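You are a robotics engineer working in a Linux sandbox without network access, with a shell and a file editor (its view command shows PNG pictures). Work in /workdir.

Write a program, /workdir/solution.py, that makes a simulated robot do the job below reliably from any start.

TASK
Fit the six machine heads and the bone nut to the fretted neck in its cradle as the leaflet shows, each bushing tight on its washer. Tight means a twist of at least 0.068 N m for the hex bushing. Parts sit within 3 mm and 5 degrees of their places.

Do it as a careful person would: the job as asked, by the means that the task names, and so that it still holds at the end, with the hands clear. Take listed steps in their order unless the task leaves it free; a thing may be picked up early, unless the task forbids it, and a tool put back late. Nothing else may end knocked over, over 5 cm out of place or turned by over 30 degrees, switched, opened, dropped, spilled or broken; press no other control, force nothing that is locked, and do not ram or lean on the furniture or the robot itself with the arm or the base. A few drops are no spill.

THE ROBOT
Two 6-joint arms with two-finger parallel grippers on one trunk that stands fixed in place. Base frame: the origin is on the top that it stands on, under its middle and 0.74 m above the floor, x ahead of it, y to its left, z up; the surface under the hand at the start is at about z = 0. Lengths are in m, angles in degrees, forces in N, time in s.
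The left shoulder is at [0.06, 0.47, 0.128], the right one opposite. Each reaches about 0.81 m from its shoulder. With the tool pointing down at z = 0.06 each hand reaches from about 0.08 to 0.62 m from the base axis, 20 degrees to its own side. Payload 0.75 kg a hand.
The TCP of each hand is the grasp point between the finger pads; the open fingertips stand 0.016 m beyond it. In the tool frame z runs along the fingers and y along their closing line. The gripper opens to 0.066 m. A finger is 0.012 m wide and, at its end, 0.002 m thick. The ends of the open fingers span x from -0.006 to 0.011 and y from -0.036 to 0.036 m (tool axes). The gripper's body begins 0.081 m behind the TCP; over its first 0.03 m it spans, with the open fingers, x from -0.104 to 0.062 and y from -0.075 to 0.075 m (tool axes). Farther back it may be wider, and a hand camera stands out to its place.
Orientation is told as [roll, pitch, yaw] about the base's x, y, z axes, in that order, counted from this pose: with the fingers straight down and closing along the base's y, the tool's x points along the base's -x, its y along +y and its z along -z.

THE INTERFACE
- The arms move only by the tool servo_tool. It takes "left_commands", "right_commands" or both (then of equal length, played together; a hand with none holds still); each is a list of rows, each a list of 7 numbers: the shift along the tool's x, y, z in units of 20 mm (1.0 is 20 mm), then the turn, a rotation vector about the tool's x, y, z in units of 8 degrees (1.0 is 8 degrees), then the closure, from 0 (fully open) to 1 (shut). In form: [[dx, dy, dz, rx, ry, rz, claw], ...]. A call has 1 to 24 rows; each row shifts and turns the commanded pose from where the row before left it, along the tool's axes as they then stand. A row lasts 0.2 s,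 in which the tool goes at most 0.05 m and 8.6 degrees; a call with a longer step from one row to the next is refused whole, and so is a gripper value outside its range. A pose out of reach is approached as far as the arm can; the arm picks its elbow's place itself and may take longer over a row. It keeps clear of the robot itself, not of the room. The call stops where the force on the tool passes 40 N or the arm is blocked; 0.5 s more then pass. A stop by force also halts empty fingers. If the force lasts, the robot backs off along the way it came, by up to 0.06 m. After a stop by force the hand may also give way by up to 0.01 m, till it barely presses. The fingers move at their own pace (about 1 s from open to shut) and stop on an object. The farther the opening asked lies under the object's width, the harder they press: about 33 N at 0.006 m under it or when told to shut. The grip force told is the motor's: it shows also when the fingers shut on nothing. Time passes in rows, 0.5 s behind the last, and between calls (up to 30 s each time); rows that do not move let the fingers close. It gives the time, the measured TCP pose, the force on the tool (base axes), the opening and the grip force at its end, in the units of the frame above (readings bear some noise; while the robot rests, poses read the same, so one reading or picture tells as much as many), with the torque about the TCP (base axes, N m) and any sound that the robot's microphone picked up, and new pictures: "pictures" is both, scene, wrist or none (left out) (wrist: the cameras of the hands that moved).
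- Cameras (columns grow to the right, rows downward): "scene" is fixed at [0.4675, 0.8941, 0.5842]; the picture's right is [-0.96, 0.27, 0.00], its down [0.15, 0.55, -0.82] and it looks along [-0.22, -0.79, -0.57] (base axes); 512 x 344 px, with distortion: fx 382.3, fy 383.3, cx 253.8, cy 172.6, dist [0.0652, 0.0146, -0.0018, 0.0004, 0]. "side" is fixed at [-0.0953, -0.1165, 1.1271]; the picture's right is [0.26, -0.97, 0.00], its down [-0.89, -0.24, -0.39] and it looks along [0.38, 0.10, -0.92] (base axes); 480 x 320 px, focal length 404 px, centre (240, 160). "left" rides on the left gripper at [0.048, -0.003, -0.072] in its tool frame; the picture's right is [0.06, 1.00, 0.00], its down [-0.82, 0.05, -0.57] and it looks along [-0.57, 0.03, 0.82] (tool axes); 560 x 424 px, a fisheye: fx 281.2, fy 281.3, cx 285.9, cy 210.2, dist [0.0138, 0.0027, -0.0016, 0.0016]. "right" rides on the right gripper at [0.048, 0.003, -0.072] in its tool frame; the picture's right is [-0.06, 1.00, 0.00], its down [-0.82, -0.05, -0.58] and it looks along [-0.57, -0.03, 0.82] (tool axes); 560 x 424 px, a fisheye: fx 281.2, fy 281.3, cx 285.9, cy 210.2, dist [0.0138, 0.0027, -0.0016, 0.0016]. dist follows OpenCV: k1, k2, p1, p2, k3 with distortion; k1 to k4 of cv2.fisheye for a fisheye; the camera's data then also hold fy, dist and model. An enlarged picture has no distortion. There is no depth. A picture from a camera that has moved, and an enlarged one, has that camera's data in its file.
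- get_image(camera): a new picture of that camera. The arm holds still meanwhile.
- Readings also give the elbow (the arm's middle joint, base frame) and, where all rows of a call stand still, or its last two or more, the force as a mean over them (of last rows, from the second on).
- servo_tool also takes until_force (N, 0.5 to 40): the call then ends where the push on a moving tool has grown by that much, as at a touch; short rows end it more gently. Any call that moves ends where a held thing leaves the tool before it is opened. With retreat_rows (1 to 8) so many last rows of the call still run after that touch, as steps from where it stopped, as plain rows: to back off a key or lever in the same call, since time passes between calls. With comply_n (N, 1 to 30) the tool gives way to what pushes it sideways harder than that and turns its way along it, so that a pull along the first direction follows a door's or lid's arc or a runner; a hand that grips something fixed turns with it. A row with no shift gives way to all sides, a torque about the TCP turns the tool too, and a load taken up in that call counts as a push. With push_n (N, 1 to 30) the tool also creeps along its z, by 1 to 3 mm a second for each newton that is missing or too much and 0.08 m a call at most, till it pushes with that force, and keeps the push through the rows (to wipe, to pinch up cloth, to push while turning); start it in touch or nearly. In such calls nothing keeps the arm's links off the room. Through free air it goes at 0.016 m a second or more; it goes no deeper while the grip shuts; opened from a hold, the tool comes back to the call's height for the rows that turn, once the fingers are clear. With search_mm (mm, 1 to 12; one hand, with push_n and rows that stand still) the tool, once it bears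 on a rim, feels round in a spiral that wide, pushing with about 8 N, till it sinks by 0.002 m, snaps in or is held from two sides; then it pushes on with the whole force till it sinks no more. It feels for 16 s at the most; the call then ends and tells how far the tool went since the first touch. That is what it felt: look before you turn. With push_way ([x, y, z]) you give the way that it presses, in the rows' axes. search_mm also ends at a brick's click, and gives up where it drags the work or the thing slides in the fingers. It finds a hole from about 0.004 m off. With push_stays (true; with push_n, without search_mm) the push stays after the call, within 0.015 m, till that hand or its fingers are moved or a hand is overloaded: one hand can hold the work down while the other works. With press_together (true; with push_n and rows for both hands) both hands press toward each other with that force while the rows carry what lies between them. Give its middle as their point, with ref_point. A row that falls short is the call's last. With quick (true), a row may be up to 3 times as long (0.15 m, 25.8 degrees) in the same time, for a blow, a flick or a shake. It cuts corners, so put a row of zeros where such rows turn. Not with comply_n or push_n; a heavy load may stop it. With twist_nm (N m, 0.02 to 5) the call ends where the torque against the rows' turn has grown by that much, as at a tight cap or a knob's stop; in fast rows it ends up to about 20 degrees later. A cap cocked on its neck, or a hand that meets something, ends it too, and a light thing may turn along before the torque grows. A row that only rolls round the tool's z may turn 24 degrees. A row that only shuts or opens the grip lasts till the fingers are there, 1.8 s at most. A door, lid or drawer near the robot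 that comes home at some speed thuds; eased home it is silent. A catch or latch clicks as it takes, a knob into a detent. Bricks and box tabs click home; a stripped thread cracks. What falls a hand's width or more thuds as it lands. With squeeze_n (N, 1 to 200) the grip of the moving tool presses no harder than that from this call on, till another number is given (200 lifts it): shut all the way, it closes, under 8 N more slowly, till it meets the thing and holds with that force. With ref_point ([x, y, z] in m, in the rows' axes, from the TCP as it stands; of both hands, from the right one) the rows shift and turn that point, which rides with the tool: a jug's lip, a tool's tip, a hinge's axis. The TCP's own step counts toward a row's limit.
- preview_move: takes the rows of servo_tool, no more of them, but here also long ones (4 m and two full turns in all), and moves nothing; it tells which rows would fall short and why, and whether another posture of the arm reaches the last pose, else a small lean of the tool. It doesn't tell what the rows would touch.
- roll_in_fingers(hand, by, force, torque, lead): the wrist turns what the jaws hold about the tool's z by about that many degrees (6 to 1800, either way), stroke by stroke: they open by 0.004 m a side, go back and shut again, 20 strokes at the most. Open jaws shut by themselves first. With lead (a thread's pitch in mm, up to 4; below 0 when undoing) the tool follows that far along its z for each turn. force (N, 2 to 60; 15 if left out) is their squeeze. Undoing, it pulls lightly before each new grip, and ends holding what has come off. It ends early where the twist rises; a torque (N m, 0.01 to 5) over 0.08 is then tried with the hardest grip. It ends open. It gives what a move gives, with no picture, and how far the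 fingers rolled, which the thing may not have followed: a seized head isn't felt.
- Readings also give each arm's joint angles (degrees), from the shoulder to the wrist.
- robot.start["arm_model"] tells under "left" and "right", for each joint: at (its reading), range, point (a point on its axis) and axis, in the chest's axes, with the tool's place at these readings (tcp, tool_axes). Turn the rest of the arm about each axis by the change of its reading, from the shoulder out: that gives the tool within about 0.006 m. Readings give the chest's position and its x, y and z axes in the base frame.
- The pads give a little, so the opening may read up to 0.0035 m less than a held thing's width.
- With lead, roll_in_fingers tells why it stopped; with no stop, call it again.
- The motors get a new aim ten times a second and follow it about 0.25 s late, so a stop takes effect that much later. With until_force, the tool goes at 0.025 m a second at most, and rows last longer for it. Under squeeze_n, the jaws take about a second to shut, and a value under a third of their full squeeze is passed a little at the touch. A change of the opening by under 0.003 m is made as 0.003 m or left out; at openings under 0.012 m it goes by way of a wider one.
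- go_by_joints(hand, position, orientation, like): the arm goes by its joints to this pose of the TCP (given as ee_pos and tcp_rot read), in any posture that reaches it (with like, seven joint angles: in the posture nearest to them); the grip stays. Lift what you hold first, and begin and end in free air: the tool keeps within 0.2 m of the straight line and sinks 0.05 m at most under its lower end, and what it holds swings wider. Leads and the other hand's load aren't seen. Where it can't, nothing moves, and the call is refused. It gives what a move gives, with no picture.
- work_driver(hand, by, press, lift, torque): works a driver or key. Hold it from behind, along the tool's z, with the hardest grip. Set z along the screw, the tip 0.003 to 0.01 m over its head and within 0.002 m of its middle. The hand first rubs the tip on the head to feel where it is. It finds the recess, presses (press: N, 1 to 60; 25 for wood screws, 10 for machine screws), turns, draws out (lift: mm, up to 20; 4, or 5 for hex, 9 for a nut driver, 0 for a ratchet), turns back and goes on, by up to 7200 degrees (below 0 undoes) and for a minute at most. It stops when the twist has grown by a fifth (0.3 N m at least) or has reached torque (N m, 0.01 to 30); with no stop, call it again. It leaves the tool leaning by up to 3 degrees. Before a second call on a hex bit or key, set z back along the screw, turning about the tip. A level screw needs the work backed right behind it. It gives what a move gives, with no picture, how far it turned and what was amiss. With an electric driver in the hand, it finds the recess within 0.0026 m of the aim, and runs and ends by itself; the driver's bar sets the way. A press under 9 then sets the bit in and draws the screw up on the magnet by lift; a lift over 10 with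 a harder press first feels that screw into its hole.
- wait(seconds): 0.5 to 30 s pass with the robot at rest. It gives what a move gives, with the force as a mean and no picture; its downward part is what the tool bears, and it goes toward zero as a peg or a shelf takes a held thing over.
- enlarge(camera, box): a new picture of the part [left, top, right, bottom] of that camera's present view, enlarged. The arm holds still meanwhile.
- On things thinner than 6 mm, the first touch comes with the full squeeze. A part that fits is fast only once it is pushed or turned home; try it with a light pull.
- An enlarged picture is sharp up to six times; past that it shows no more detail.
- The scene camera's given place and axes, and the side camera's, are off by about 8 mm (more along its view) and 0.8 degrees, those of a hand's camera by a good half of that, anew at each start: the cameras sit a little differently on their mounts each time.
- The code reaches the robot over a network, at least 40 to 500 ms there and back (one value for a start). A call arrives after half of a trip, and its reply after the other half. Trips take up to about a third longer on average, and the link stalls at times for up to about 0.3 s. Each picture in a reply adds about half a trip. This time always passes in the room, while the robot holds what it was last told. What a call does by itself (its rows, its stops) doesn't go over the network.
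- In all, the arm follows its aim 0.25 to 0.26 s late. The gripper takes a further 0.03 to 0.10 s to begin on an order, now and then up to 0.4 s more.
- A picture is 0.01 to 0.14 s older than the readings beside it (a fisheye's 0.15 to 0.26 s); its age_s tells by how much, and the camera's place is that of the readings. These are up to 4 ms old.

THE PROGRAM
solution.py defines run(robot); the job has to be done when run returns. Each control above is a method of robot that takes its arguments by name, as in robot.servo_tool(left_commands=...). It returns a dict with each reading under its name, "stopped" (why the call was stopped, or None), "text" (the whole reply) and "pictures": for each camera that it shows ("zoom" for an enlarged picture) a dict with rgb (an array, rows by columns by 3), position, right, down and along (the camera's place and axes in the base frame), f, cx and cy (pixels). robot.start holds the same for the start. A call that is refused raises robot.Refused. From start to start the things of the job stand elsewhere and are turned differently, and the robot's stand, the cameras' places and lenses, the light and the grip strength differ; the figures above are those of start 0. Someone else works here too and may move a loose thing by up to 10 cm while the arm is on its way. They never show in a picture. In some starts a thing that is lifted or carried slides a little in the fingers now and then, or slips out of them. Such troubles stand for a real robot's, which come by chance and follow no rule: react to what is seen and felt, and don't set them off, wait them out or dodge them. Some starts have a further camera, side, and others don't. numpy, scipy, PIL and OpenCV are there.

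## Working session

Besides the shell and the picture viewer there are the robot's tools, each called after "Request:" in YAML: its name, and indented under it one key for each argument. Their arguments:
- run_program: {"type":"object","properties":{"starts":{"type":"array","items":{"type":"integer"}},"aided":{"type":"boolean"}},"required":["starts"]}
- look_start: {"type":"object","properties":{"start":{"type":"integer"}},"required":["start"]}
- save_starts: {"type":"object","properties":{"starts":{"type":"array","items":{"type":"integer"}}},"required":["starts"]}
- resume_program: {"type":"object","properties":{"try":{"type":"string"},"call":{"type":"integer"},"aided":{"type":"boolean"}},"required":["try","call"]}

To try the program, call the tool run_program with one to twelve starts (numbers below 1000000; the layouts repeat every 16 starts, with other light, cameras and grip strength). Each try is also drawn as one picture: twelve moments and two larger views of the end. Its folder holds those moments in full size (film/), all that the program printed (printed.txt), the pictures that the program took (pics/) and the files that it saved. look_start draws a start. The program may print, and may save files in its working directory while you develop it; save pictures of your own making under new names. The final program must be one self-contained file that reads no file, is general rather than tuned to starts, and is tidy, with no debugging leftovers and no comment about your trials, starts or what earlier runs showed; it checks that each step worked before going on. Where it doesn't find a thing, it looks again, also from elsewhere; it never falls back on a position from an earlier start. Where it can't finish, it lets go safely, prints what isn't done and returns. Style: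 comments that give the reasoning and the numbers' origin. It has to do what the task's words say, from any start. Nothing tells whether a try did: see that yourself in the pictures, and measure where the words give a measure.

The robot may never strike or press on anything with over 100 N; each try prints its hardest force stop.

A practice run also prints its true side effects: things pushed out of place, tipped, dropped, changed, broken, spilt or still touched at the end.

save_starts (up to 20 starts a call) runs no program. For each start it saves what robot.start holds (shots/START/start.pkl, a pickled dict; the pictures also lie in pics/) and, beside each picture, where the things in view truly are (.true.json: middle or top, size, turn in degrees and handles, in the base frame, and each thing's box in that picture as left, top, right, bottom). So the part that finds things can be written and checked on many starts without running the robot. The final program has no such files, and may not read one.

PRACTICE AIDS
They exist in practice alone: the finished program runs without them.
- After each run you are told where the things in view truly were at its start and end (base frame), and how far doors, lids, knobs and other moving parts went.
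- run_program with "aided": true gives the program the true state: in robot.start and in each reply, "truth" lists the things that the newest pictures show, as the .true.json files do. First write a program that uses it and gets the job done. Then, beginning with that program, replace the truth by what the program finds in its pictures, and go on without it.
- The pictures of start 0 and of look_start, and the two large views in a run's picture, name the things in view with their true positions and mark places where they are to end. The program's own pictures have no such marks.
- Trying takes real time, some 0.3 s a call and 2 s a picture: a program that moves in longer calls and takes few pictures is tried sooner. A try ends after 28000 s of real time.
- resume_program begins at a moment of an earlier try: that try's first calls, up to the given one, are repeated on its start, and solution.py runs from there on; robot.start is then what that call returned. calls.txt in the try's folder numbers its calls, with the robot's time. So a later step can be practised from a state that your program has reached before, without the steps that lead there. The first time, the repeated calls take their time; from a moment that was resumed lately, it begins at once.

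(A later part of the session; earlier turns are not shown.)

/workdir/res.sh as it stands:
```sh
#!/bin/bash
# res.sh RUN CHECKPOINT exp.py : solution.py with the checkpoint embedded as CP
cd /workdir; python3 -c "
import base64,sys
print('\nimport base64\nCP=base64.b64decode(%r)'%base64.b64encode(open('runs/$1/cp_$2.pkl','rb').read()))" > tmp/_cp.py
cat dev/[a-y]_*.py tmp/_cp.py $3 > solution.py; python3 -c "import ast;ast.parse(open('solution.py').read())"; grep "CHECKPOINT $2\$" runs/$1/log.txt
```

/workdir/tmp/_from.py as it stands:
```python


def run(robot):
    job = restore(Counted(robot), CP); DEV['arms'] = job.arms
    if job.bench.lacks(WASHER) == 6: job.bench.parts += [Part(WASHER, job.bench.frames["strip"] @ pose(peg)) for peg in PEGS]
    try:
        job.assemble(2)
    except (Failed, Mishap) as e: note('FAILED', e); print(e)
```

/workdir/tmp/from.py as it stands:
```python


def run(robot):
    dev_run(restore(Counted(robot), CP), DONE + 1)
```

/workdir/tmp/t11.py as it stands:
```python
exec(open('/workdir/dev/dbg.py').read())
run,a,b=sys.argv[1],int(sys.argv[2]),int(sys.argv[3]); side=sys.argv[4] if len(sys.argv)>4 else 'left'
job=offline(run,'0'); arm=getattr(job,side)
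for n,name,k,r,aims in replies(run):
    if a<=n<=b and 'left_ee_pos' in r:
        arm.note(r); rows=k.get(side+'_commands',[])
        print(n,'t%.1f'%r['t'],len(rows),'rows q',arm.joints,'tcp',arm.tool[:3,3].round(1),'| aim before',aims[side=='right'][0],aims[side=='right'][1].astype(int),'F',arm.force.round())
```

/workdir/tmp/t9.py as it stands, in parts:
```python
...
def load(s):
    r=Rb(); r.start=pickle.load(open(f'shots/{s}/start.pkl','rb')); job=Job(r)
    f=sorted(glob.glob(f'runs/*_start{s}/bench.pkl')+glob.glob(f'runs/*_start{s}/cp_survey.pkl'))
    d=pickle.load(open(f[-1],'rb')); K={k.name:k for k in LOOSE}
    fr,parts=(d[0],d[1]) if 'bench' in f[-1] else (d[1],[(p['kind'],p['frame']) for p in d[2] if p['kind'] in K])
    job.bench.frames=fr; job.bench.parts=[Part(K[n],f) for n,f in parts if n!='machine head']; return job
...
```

```bash
cd /workdir; grep -E "spot|MISHAP|CHECK|plan|large" runs/028_start40/log.txt | cut -c1-170 | head -90
```

```text
[7 10] large nest 0.39 0.56 [330.08 134.14  26.75] -1.94 [(134, 0.56)]
[9 13] large nest 0.60 0.94 [278.82 135.88  24.47] 0.15 [(136, 0.94)]
[50 96] large neck 0.80 0.97 [413.2  108.64  -1.29] -0.16 [(109, 0.97)]
[50 96] large strip 0.92 0.98 [473.16 378.03  -1.49] 0.57 [(378, 0.98)]
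[50 96] large leaflet 1.00 0.96 [548.32 243.86  -1.79] 0.42 [(200, 0.68), (222, 0.69), (244, 0.96), (270, 0.73), (271, 0.73), (279, 0.69), (290, 0.67), (301, 0.62), (317,
[53 104] spot white [331.01 293.     6.  ] nut 0.55 79 [333.97 291.56  20.9 ] -0.02 #23
[54 104] spot white [301.23 291.7    6.  ] machine head 0.93 141 [332.38 291.8   -0.29] 1.00 #24
[55 104] spot white [507.74  54.55   6.  ] nut 0.99 140 [507.44  55.02  -1.38] 1.00 #25
[56 104] spot white [326.54 413.53   6.  ] machine head 0.92 107 [317.22 383.64  -0.51] 1.00 #26
[57 104] spot brass [407.18 235.72   6.  ] bushing 0.98 97 [408.09 234.74   5.18] 0.13 #27
[60 117] spot white [246.64 313.79   6.  ] machine head 0.91 132 [235.96 283.55   0.1 ] 1.00 #29
[61 117] spot brass [211.97 356.57   6.  ] bushing 0.96 30 [213.65 360.03   4.97] 0.15 #30
[62 117] spot brass [183.9  418.01   6.  ] bushing 0.73 16 [184.31 416.55   8.31] 1.00 #31
[65 124] spot white [169.83 544.19   6.  ] machine head 0.60 94 [174.23 528.97  29.38] -0.73 #33
[66 124] spot white [352.84 573.29   6.  ] machine head 0.90 122 [378.95 555.74  -0.53] 1.00 #34
[67 124] spot brass [479.63 216.16   6.  ] bushing 0.98 71 [483.13 216.09   5.57] 0.13 #35
[68 124] spot brass [183.81 427.53   6.  ] bushing 0.64 75 [184.99 425.64   4.61] -1.00 #36
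[71 132] spot brass [566.48 394.95   6.  ] bushing 0.93 78 [568.66 397.45   4.58] 0.13 #38
[74 136] spot white [432.65 576.37   6.  ] machine head 0.49 124 [435.98 569.65  15.28] -0.26 #40
[75 136] spot white [463.1  574.95   6.  ] machine head 0.94 143 [433.86 576.65  -1.43] 1.00 #41
[76 136] spot brass [546.63 531.52   6.  ] bushing 0.96 82 [547.96 533.21   5.67] 0.13 #42
[81 147] spot white [377.51 -40.8    6.  ] machine head 0.24 21 [394.66 -16.08   0.15] 1.00 #45
[84 152] spot white [169.64 544.07   6.  ] machine head 0.46 139 [173.49 510.58  11.76] -0.23 #47
[87 159] spot white [335.36 232.89  20.  ] machine head 0.30 100 [326.27 202.22  13.94] 1.00 #49
[90 166] spot white [144.23 539.46   6.  ] machine head 0.46 96 [165.3  508.63  10.85] 0.01 #51
[91 166] spot white [336.07 234.9   20.  ] machine head 0.48 133 [346.34 203.97  24.96] -0.16 #52
[92 166] spot brass [185.75 419.7    6.  ] bushing 0.98 56 [184.85 422.97   5.44] 0.14 #53
[98 183] CHECKPOINT 0
[106 197] spot white [169.78 544.42   6.  ] machine head 0.61 94 [173.57 530.5   28.16] -0.72 #60
[115 212] spot white [378.74 -52.89   6.  ] machine head 0.30 22 [379.95 -24.91  13.28] -0.26 #65
[118 217] spot white [169.88 544.42   6.  ] machine head 0.49 137 [172.13 510.68   9.79] 0.02 #67
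[121 224] spot white [337.43 233.32  20.  ] machine head 0.31 104 [327.06 202.91  14.8 ] 1.00 #69
[124 231] spot white [336.89 234.18  20.  ] machine head 0.49 132 [346.3  204.1   25.02] -0.17 #71
[125 231] spot white [147.01 535.24   6.  ] machine head 0.46 102 [165.22 508.64  10.66] 0.01 #72
[131 247] plan machine head [433.86 576.65  -1.43] cost 0.00 direct left grip 65
[158 282] CHECKPOINT 1
[164 293] spot white [-112.57 -138.72    6.  ] machine head 0.36 46 [ -89.71 -106.62   12.17] -0.24 #85
[167 298] spot white [169.97 544.2    6.  ] machine head 0.62 92 [174.19 529.63  28.77] -0.73 #87
[176 313] spot white [377.28 -46.88   6.  ] machine head 0.40 28 [375.82 -76.28  12.57] -0.26 #92
[179 318] spot white [170.07 544.53   6.  ] machine head 0.50 132 [173.24 509.74  11.05] -0.21 #94
[182 325] spot white [337.86 232.25  20.  ] machine head 0.43 112 [345.89 199.21  27.83] -0.32 #96
[185 332] spot white [145.41 536.27   6.  ] machine head 0.50 107 [175.67 510.75  11.82] -0.25 #98
[191 346] plan machine head [378.95 555.74  -0.53] cost 0.00 direct left grip 26
[221 387] CHECKPOINT 2
[226 394] spot white [-111.58 -136.62    6.  ] machine head 0.37 32 [ -77.59 -106.3    11.45] -0.01 #111
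[229 399] spot white [169.5  544.15   6.  ] machine head 0.60 90 [173.73 529.55  29.  ] -0.72 #113
[238 414] spot white [377.74 -43.99   6.  ] machine head 0.38 27 [348.53 -38.55  10.37] 0.00 #118
[241 419] spot white [169.3  538.83   6.  ] machine head 0.49 95 [140.68 544.82  10.41] 0.01 #120
[242 419] spot white [170.72 551.33   6.  ] machine head 0.54 186 [168.05 519.4   -1.03] 1.00 #121
[247 433] spot white [146.64 535.12   6.  ] machine head 0.48 110 [177.09 509.98  12.62] -0.28 #124
[248 433] spot white [338.62 232.36  20.  ] machine head 0.49 132 [346.7  204.14  24.3 ] -0.17 #125
[254 448] plan machine head [235.96 283.55   0.1 ] cost 0.00 direct left grip 91
[285 493] CHECKPOINT 3
[292 507] spot white [169.15 542.62   6.  ] machine head 0.57 94 [174.09 529.37  29.3 ] -0.72 #139
[301 521] spot white [377.36 -49.57   6.  ] machine head 0.30 16 [409.47 -49.15  10.97] 0.00 #144
[304 526] spot white [170.4  543.17   6.  ] machine head 0.52 138 [173.92 509.28  11.41] -0.22 #146
[307 532] spot white [336.39 233.16  20.  ] machine head 0.40 110 [345.86 198.98  27.75] -0.30 #148
[310 540] spot white [144.69 538.28   6.  ] machine head 0.45 98 [163.46 509.71  10.12] -0.00 #150
[311 540] spot white [166.87 514.39   6.  ] machine head 0.94 125 [170.71 544.91  -0.94] 1.00 #151
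[311 540] plan machine head [170.71 544.91  -0.94] cost 1.16 direct left grip 156
[315 548] MISHAP a move was stopped: refused: row 1 steps farther than a row can; nothing moved
[316 550] plan machine head [169.45 543.95  -1.91] cost 1.18 direct left grip 156
[320 554] MISHAP a move was stopped: refused: row 1 steps farther than a row can; nothing moved
[321 556] plan machine head [169.39 543.74  -2.23] cost 1.17 direct left grip 156
[325 559] MISHAP a move was stopped: refused: row 1 steps farther than a row can; nothing moved
[326 561] plan machine head [169.36 543.87  -2.17] cost 1.17 direct left grip 156
[330 564] MISHAP a move was stopped: refused: row 1 steps farther than a row can; nothing moved
[331 566] plan machine head [169.29 543.89  -2.04] cost 1.17 direct left grip 156
[335 570] MISHAP a move was stopped: refused: row 1 steps farther than a row can; nothing moved
[336 571] plan machine head [169.25 543.68  -2.03] cost 1.17 direct left grip 156
[340 575] MISHAP a move was stopped: refused: row 1 steps farther than a row can; nothing moved
[341 576] plan machine head [169.49 543.9   -2.01] cost 1.17 direct left grip 156
[345 580] MISHAP a move was stopped: refused: row 1 steps farther than a row can; nothing moved
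[346 582] plan machine head [168.88 543.82  -2.02] cost 1.17 direct left grip 156
[350 585] MISHAP a move was stopped: refused: row 1 steps farther than a row can; nothing moved
```

```bash
cd /workdir; python3 tmp/t11.py 028_start41 474 480 | cut -c1-230;  python3 tmp/t11.py 028_start43 479 487 | cut -c1-230; grep -E "^(480|48[1-6])" runs/028_start43/calls.txt | cut -c1-250
```

```text
474 t640.8 8 rows q [-69.51  62.42  15.86  12.98 105.03 -66.91] tcp [299.1 -57.6  80.2] | aim before [-69.26  61.94  19.29  12.78 103.74 -67.4 ] [0 1 0 0 0 0] F [-3.  9.  6.]
476 t642.6 5 rows q [-69.49  54.06  19.8   12.99  99.92 -68.85] tcp [304.  -68.  145.7] | aim before [-69.51  62.42  15.86  12.98 105.03 -66.91] [ 0 -1 -1  1  1  1] F [ 2. -4. -3.]
477 t644.0 24 rows q [-68.04  52.57  20.16  12.41 100.25 -62.45] tcp [314.8 -60.2 158.5] | aim before [-69.51  53.26  19.37  13.43 100.21 -68.53] [ 1  1  1 -1 -1  1] F [  6. -15.   5.]
478 t645.2 24 rows q [-67.07  54.24  17.88  11.45 101.25 -55.53] tcp [321.4 -58.7 152.7] | aim before [-67.69  51.57  20.79  11.97  99.76 -62.33] [ 1 -1  1  1 -1  1] F [-3.  8. -8.]
479 t646.0 21 rows q [-67.04  53.06  19.15  11.61 100.68 -55.1 ] tcp [321.9 -57.5 158.2] | aim before [-67.69  51.57  20.79  11.97  99.76 -62.33] [ 1 -1  1  1 -1  1] F [ 3. -4. -1.]
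480 t677.4 3 rows q [-67.3   61.59  13.76   4.49 107.1  116.62] tcp [295.1 -56.1  93.8] | aim before [-67.3   60.89  14.92   4.29 107.62 116.39] [-1 -1  1  1 -1  1] F [ 0. -3. -1.]
481 t678.7 3 rows q [-67.36  61.11  16.98   4.7  106.03 116.46] tcp [294.1 -53.   82.6] | aim before [-67.51  60.59  14.39   4.85 106.61 116.3 ] [0 1 0 0 0 0] F [ 2. -5.  4.]
482 t680.0 3 rows q [-67.41  61.39  16.29   4.7  106.01 116.33] tcp [294.2 -54.6  83.3] | aim before [-67.39  62.06  14.73   4.66 106.84 116.21] [0 1 0 0 0 0] F [-1.  5. -1.]
483 t681.0 1 rows q [-67.37  62.51  11.93   4.54 108.34 116.45] tcp [294.2 -55.4  93.8] | aim before [-67.39  62.06  14.19   4.66 106.84 116.21] [ 0 -1  0  0  0  0] F [-2.  2. -2.]
484 t682.3 3 rows q [-67.31  62.48  14.13   4.49 107.07 116.37] tcp [294.6 -54.9  83.1] | aim before [-67.39  60.6   14.19   4.66 106.84 116.21] [0 1 0 0 0 0] F [-2.  5.  2.]
485 t683.2 1 rows q [-67.29  63.06   0.     4.54 108.64 116.44] tcp [301.7 -71.5 148.7] | aim before [-67.34  62.55  14.19   4.66 106.84 116.21] [ 0 -1  0  0  0  0] F [-0.  2. -1.]
487 t684.8 3 rows q [-66.38  47.57  43.84   0.66  89.71 116.21] tcp [285.6 -42.4  77.9] | aim before [-67.29  63.06   0.     4.54 108.64 116.44] [ 1 -1  1 -1 -1 -1] F [ 11. -28.  14.]
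480 677.4 s servo_tool
481 678.7 s servo_tool
482 680.0 s servo_tool
483 681.0 s servo_tool
484 682.3 s servo_tool
485 683.2 s servo_tool
486 684.8 s servo_tool
```

```bash
cd /workdir; grep -B12 -A6 "\[150 240\] STOPPED" runs/028_start42/log.txt | cut -c1-250; python3 tmp/t11.py 028_start42 140 153 | cut -c1-230; awk '/\[150 240\] MISHAP/{f=1} /\[268 373\] MISHAP/{f=0} f' runs/028_start42/log.txt | grep -E "sink|hand|sunk|CHECK|descend" | cut -c1-220
```

```text
[122 209] see 0.94 316 moved [-0.49 -0.1  -0.45] [ 0.23 -0.48  0.  ] #51
[123 209] see 0.85 65 moved [ 0.19 -0.84  0.28] [-2.61 -0.1   0.18] #52
[123 209] in hand True [-0.82  1.88  0.1 ] [-2.01 -1.18 -2.3 ]
[126 214] descend [0.4 5.8 2. ] [-0.5  0.9  2.4] -> [0.44 0.03 2.49] 0.76
[132 220] sink 5.00 [ 1.2 -0.8  6.5  0. ] [ 0.7 -0.7  6.2  0. ] [-0.1 -1.8  2.   0. ] [-0.1 -1.8  1.5  2. ] [-0.2 -1.6  1.4  3.9] [-0.2 -1.7  1.2  5.6]
[133 220] see 0.85 56 moved [ 0.88 -0.99  1.65] [-1.17 -1.95 -2.69] #53
[133 220] in hand True [-2.61  2.6  -0.95] [-1.48  0.46 -5.38]
[133 220] sunk 3.79 [ 1.46 -2.48  2.39] 2.05
[136 224] see 0.94 317 moved [-0.53 -0.15 -0.38] [ 0.27 -0.56 -0.08] #54
[137 224] see 0.80 72 moved [-0.61  1.26 -0.56] [0.72 1.96 4.76] #55
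[137 224] in hand True [-1.05  2.2  -0.96] [-3.59 -1.26 -0.95]
[140 230] descend [-0.4 -0.   6.9] [ 0.2 -0.3  4.5] -> [ 0.38 -0.67  3.14] 0.46
[150 240] STOPPED servo_tool stopped in row 1 (left hand): the force on the tool passed its limit at 40 N (the readings are from after the stop); the commanded pose is now the measured one
[150 240] MISHAP a move was stopped: stopped in row 1 (left hand): the force on the tool passed its limit at 40 N (the readings are from after the stop); the commanded pose is now the measured one
[153 242] see 0.94 324 moved [-0.57 -0.04 -0.42] [ 0.26 -0.49 -0.07] #56
[154 242] see 0.77 75 moved [0.23 0.36 0.64] [ 0.24 -1.8   1.65] #57
[154 242] in hand True [-1.88  2.17 -1.14] [-4.83  0.53  0.18]
[160 252] descend [-0.2  2.4  8.1] [ 0.9 -0.1  4.1] -> [ 0.69 -0.66  2.51] 0.40
[168 259] sink 5.00 [ 0.8 -1.   7.   0. ] [ 0.8 -1.   6.9  0. ] [ 0.9 -1.2  6.7  0. ] [ 1.  -1.4  6.3  0. ] [ 1.  -1.5  6.3  0. ] [ 0.9 -1.8  6.1  2.8] [ 0.4 -2.2  5.7  5.4] [ 0.4 -2.6  5.6  8.3]
140 t230.0 3 rows q [-45.95  45.84  59.99 -31.28  95.58 -57.46] tcp [319.5  59.5  59.5] | aim before [-45.91  46.33  60.16 -31.31  95.71 -57.46] [0 1 0 0 0 0] F [-1.  0.  2.]
141 t230.9 1 rows q [-45.93  46.01  59.9  -31.31  95.65 -57.55] tcp [319.6  59.6  58.6] | aim before [-45.91  46.56  60.05 -31.31  95.71 -57.46] [0 1 0 0 0 0] F [ 2. -1.  4.]
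142 t231.8 1 rows q [-45.72  46.14  59.96 -31.84  95.76 -57.56] tcp [319.6  59.8  58.4] | aim before [-45.91  46.93  60.05 -31.31  95.71 -57.46] [0 1 0 0 0 0] F [-6.  6.  6.]
143 t232.9 1 rows q [-45.71  46.29  59.75 -31.89  95.94 -57.74] tcp [319.8  59.7  58.3] | aim before [-45.91  47.3   60.05 -31.31  95.71 -57.46] [0 1 0 0 0 0] F [-6.  6.  8.]
144 t233.9 1 rows q [-45.74  46.45  59.47 -31.84  96.14 -57.9 ] tcp [319.9  59.5  58.2] | aim before [-45.91  47.66  60.05 -31.31  95.71 -57.46] [0 1 0 0 0 0] F [ 1.  0. 11.]
145 t234.7 1 rows q [-45.58  46.54  59.61 -32.35  96.06 -57.91] tcp [319.9  59.3  57.7] | aim before [-45.91  48.02  60.05 -31.31  95.71 -57.46] [0 1 0 0 0 0] F [-4.  4. 13.]
146 t235.6 1 rows q [-45.53  46.66  59.49 -32.51  96.19 -57.89] tcp [319.9  59.2  57.6] | aim before [-45.91  48.38  60.05 -31.31  95.71 -57.46] [0 1 0 0 0 0] F [-3.  5. 17.]
147 t236.5 1 rows q [-45.54  46.83  59.26 -32.57  96.36 -58.09] tcp [319.9  58.9  57.5] | aim before [-45.91  48.75  60.05 -31.31  95.71 -57.46] [0 1 0 0 0 0] F [-1.  1. 18.]
148 t237.4 1 rows q [-45.44  46.99  59.16 -32.85  96.41 -58.14] tcp [320.2  58.7  57.1] | aim before [-45.91  49.12  60.05 -31.31  95.71 -57.46] [0 1 0 0 0 0] F [-4.  6. 21.]
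149 t238.3 1 rows q [-45.43  47.09  59.07 -32.96  96.45 -58.29] tcp [320.2  58.4  56.9] | aim before [-45.91  49.49  60.05 -31.31  95.71 -57.46] [0 1 0 0 0 0] F [-5.  5. 24.]
150 t239.6 1 rows q [-45.43  47.95  58.41 -33.13  96.89 -57.81] tcp [320.1  57.9  53.2] | aim before [-45.91  49.87  60.05 -31.31  95.71 -57.46] [0 1 0 0 0 0] F [ 6. -6.  4.]
151 t241.1 4 rows q [-45.49  46.68  56.75 -33.12  99.6  -59.81] tcp [320.   58.9  73.6] | aim before [-45.43  47.95  58.41 -33.13  96.89 -57.81] [ 0 -1 -1  0  1 -1] F [ 0.  0. -5.]
152 t242.3 2 rows q [-45.57  44.12  61.07 -31.45  95.52 -57.27] tcp [320.3  62.4  69.8] | aim before [-45.43  45.68  56.12 -33.51  99.89 -59.93] [ 0 -1  1  1 -1  1] F [ 11. -11.  -2.]
[150 240] MISHAP a move was stopped: stopped in row 1 (left hand): the force on the tool passed its limit at 40 N (the readings are from after the stop); the commanded pose is now the measured one
[154 242] in hand True [-1.88  2.17 -1.14] [-4.83  0.53  0.18]
[160 252] descend [-0.2  2.4  8.1] [ 0.9 -0.1  4.1] -> [ 0.69 -0.66  2.51] 0.40
[168 259] sink 5.00 [ 0.8 -1.   7.   0. ] [ 0.8 -1.   6.9  0. ] [ 0.9 -1.2  6.7  0. ] [ 1.  -1.4  6.3  0. ] [ 1.  -1.5  6.3  0. ] [ 0.9 -1.8  6.1  2.8] [ 0.4 -2.2  5.7  5.4] [ 0.4 -2.6  5.6  8.3]
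[172 262] in hand True [-2.69  2.03 -0.92] [-4.94  1.9  -0.04]
[175 267] descend [-1.4 -0.6  9.7] [0.1 0.3 5.5] -> [ 0.86 -0.27  2.43] 0.11
[179 271] sink 5.00 [ 0.8 -0.3  6.7  0. ] [ 0.7 -0.2  5.8  2. ] [ 0.7 -0.3  5.6  4.9] [ 0.6 -0.6  5.5  7.7]
[183 274] in hand True [-2.99  1.42 -1.35] [-3.6   2.47 -0.23]
[190 284] descend [-0.7 -2.5  9.9] [-0.8  0.2  5.1] -> [ 0.87 -0.41  1.67] 0.48
[193 287] sink 5.00 [ 0.8 -0.4  6.3  0. ] [ 0.6 -0.4  6.2  2.9] [ 0.6 -0.4  6.1  5.8]
[197 290] in hand True [-3.1   1.5  -1.41] [-3.64  2.65 -0.3 ]
[207 305] descend [-1.1  0.4  5.5] [ 0.5 -1.2  4.9] -> [-0.43  0.68  2.75] 0.16
[211 308] sink 5.00 [-0.4  0.7  7.4  0. ] [0.2 0.6 6.2 1.8] [0.2 0.4 6.1 4.7] [0.3 0.2 5.8 7.5]
[215 311] in hand True [-3.18  1.62 -1.43] [-3.54  2.71 -0.67]
[221 320] descend [0.1 0.1 6. ] [-0.6  0.3  5. ] -> [-0.24 -0.07  1.53] 0.26
[224 323] sink 5.00 [-0.  -0.4  6.3  0. ] [-0.2 -0.3  6.1  2.8] [-0.1 -0.5  6.1  5.8]
[228 325] in hand True [-3.22  1.58 -0.99] [-3.56  3.02 -0.73]
[235 336] descend [-0.2 -0.6 10.7] [ 0.1 -0.4  4.7] -> [ 0.88 -0.1   3.52] 0.29
[238 339] sink 5.00 [0.5 0.2 6.1 0.6] [0.4 0.1 5.8 3.3] [ 0.4 -0.   5.7  6.2]
[242 342] in hand True [-3.26  1.51 -1.08] [-3.35  3.05 -0.86]
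[246 348] descend [ 1.7 -3.  11.8] [-0.7  0.1  4.7] -> [ 0.81 -0.79  3.37] 0.36
[250 352] sink 5.00 [ 0.7 -0.9  7.3  0. ] [ 0.6 -0.5  6.1  1.8] [ 0.5 -0.5  5.9  4.6] [ 0.5 -0.7  5.7  7.5]
[254 355] in hand True [-3.59  2.   -0.84] [-4.51  3.7  -0.82]
[262 366] descend [-0.4 -0.4  9.6] [-0.5 -0.7  3.8] -> [ 0.44 -0.47  4.16] 0.25
[267 371] sink 5.00 [ 0.5 -0.6  9.3  0. ] [ 0.2 -0.2  6.8  0. ] [ 0.1 -0.1  5.6  1.8] [ 0.1 -0.3  5.5  4.6] [ 0.1 -0.5  5.4  7.6]
```

```bash
cd /workdir; grep -B9 -A8 "\[421 672\] MISHAP" runs/028_start44/log.txt | cut -c1-250; python3 tmp/t11.py 028_start44 412 426 | cut -c1-230; grep -B4 "\[447 608\] STOPPED" runs/028_start41/log.txt | cut -c1-200;  python3 tmp/t11.py 028_start41 440 448 | cut -c1-230; python3 -c "
import pickle,glob
s=pickle.load(open(glob.glob('/workdir/shots/*/start.pkl')[0],'rb')); print(s['arm_model']['left']['range'], s['arm_model']['left']['at'])"
```

```text
[409 640] see 0.89 261 moved [ 2.07 -4.03 -0.84] [ 0.3  -0.07 -0.13] #129
[410 640] see 0.94 214 moved [-0.38 -0.06 -0.65] [ 0.1   0.87 -0.13] #130
[410 640] in hand True [-1.14  0.01 -0.16] [-0.84  3.58 -0.24]
[416 650] descend [ 2.6  0.5 11.5] [-2.5 -1.2  3.4] -> [0.38 0.22 2.97] 0.19
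[417 668] TEXT ['t: 668.5', "left joints allow a turn about the tool's z of: [60.0, -280.0]", 'the left tool went since the first touch: [-0.0022, -0.0005, 0.0]']
[418 668] see 0.86 187 moved [-0.26 -1.18 -5.52] [-2.09 -2.6   0.62] #131
[418 668] in hand True [-0.    0.19 -2.04] [-0.7   2.23  0.19]
[418 668] TRIAL B left first 0 end [-0.69 -1.4  -0.39] seen [-0.36  1.15  1.51] [2.2  2.72 0.63] slid 1.42 [-3.1 10.4  9.2] took 18.50
[421 672] see 0.34 285 moved [ 4.7  -4.16 -2.33] [-0.22  0.19  0.14] #132
[421 672] MISHAP the neck is not where it was
[423 674] see 0.93 224 moved [ 1.31 -3.34 -0.53] [ 0.25 -0.27 -0.03] #133
[424 674] see 0.92 228 moved [-0.54 -0.27  1.09] [-0.93 -2.97 -0.33] #134
[424 674] in hand True [-0.16 -0.1  -3.15] [ 0.22 -0.76  0.13]
[425 677] STOPPED servo_tool stopped in row 4 (left hand): the force on the tool passed its limit at 42 N (the readings are from after the stop); the commanded pose is now the measured one
[425 677] MISHAP a move was stopped: stopped in row 4 (left hand): the force on the tool passed its limit at 42 N (the readings are from after the stop); the commanded pose is now the measured one
[429 686] see 0.83 237 moved [ 0.37 -3.77  0.93] [-2.49 -2.16 -1.57] #135
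[430 686] see 0.90 218 moved [ 0.59  0.08 -0.62] [-1.06  0.22 -0.33] #136
[430 686] in hand True [-0.69 -0.   -2.49] [-0.85 -0.95 -0.15]
412 t644.3 3 rows q [-66.69  49.75  38.69   1.69  89.47 114.55] tcp [292.3 -57.1  85.5] | aim before [-66.24  50.12  37.53   1.85  90.42 114.44] [0 1 0 0 0 0] F [-6. 13. -2.]
413 t645.7 3 rows q [-66.57  50.43  37.28   1.67  90.65 114.48] tcp [293.3 -56.7  86.1] | aim before [-66.56  50.68  37.87   1.65  90.19 114.34] [0 1 0 0 0 0] F [-5. 13. -2.]
414 t647.1 3 rows q [-66.34  50.43  37.83   1.72  89.97 114.4 ] tcp [295.8 -56.2  83.2] | aim before [-66.34  50.68  37.87   1.65  90.19 114.34] [0 1 0 0 0 0] F [ 3. -7.  2.]
415 t648.5 3 rows q [-66.35  50.42  37.58   1.67  90.36 114.4 ] tcp [295.4 -55.8  84.6] | aim before [-66.21  50.68  37.87   1.65  90.19 114.34] [ 0 -1  0  0  0  0] F [-1.  1. -4.]
416 t650.0 3 rows q [-66.37  50.43  37.46   1.67  90.47 114.38] tcp [295.2 -55.9  85.1] | aim before [-66.28  49.28  37.87   1.65  90.19 114.34] [ 0 -1  0  0  0  0] F [ 1. -3. -3.]
417 t668.5 4 rows q [-66.7   47.55  44.44   2.13  84.14 113.54] tcp [293.6 -56.8  77.6] | aim before [-66.34  49.28  37.87   1.65  90.19 114.34] [ 0 -1  0  0  0  0] F [-3. 10.  9.]
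419 t670.6 4 rows q [-66.65  48.68  39.53   1.89  88.66 113.91] tcp [293.5 -57.4  92. ] | aim before [-66.7   47.55  44.44   2.13  84.14 113.54] [ 0  0 -1  0  1  0] F [-5. 12. -2.]
420 t672.1 3 rows q [-67.61  64.12   0.     4.39 108.91 115.36] tcp [297.2 -71.7 139.4] | aim before [-66.7   47.68  39.1    2.11  88.95 113.84] [-1  1 -1  1  1  1] F [-2.  5.  3.]
422 t674.4 2 rows q [-66.07  50.65  40.82   0.56  94.   114.92] tcp [284.8 -34.1  65.8] | aim before [-67.69  64.92  -0.43   4.63 109.2  115.04] [ 1 -1  1 -1 -1 -1] F [  6. -14.  12.]
425 t677.4 4 rows q [-65.3   53.36  35.52  -1.    97.3  114.78] tcp [288.2 -37.   66.6] | aim before [-65.81  49.85  41.25   0.32  93.71 114.88] [ 1  1 -1 -1  1  1] F [  6. -12.   6.]
426 t679.0 4 rows q [-65.33  53.56  30.93  -0.94 101.78 114.99] tcp [287.7 -36.   88.6] | aim before [-65.3   53.36  35.52  -1.    97.3  114.78] [ 0  1 -1  0  1  0] F [-4.  9. -1.]
[443 598] sink 4.05 [-1.9 -1.3  2.6  0. ] [-1.9 -1.3  2.5  3. ] [-1.9 -1.3  2.5  6. ]
[445 601] see 0.93 195 moved [ 0.94 -0.93 -0.39] [ 3.15  3.92 -0.12] #134
[445 601] in hand True [-2.53  0.33 -1.61] [ 0.92 -8.48 -0.06]
[445 601] TRIAL C left first 1.50 end [-1.45 -2.41  2.51] seen [1.33 1.54 2.53] [ 4.32 -0.86 -0.28] slid 4.40 [-4.6  9.7 12.9] took 5.00
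[447 608] STOPPED servo_tool stopped in row 24 (left hand): the force on the tool passed its limit at 40 N (the readings are from after the stop); the commanded pose is now the measured one
440 t595.7 3 rows q [-68.42  58.85  22.02  10.07 102.03 -67.32] tcp [299.8 -54.8  83.1] | aim before [-69.04  58.5   23.51   9.95 101.06 -67.29] [0 1 0 0 0 0] F [-4. 13.  1.]
441 t596.5 1 rows q [-68.64  58.83  22.69  10.03 101.6  -67.35] tcp [297.7 -55.5  79.9] | aim before [-69.14  58.5   23.51   9.95 101.06 -67.29] [0 1 0 0 0 0] F [ 3. -7.  6.]
442 t597.3 1 rows q [-68.65  58.1   24.13  10.03 100.67 -67.39] tcp [297.7 -55.5  79.9] | aim before [-69.14  58.81  23.51   9.95 101.06 -67.29] [0 1 0 0 0 0] F [-2.  9.  3.]
443 t598.5 3 rows q [-68.65  58.1   24.13  10.03 100.67 -67.39] tcp [297.7 -55.5  79.9] | aim before [-69.14  59.11  23.51   9.95 101.06 -67.29] [0 1 0 0 0 0] F [-4.  9.  5.]
444 t600.7 8 rows q [-68.65  63.    14.45  10.24 106.09 -66.19] tcp [298.2 -56.8  79.8] | aim before [-68.91  59.41  23.51   9.95 101.06 -67.29] [0 1 0 0 0 0] F [-5. 10. 13.]
446 t602.5 5 rows q [-68.74  54.61  19.75   9.74 100.24 -67.69] tcp [300.7 -68.4 138.2] | aim before [-68.65  63.    14.45  10.24 106.09 -66.19] [ 0 -1 -1  0  1  1] F [  4. -11.  -0.]
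447 t608.1 24 rows q [-30.17  63.59  16.95  -0.01 120.15 113.49] tcp [510.3 203.7  69.9] | aim before [-68.65  53.81  19.32  10.18 100.53 -67.37] [ 1  1  1 -1 -1  1] F [ 17. -10.   5.]
448 t609.7 5 rows q [-30.19  56.67  18.3   -0.21 117.41 113.54] tcp [518.4 198.1 125.5] | aim before [-30.17  63.59  16.95  -0.01 120.15 113.49] [ 0 -1 -1  0  1  0] F [ 21. -12.   3.]
[[-175.0, 175.0], [-104.0, 70.0], [0.0, 0.0], [2.0, 178.0], [-175.0, 175.0], [-105.0, 126.0], [-175.0, 175.0]] [27.4, 0.0, 0.0, 83.02, -0.01, 97.77, 27.25]
```

```bash
cd /workdir && wc -l dev/*.py && cat mk.sh from.sh
```

```text
    81 dev/a_base.py
   344 dev/b_vision.py
   224 dev/c_arm.py
   142 dev/d_parts.py
    69 dev/dbg.py
    45 dev/e_calib.py
     2 dev/ed.py
   196 dev/f_find.py
   126 dev/g_bench.py
    93 dev/h_plan.py
   271 dev/i_hands.py
   324 dev/j_job.py
    33 dev/kin.py
    10 dev/mont.py
     6 dev/show.py
     7 dev/sumry.py
   102 dev/y_note.py
  2075 total
#!/bin/bash
cd /workdir; cat dev/[a-y]_*.py $1 > solution.py; python3 -c "import ast;ast.parse(open('solution.py').read())"
#!/bin/bash
# from.sh RUN STEP (0 survey, 1-6 heads, 7 neck, 8-13 washers, 14-19 bushings): resume after that step
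cd /workdir; sed "s/DONE/$2/" tmp/from.py > tmp/_from.py; ./res.sh $1 $2 tmp/_from.py
```

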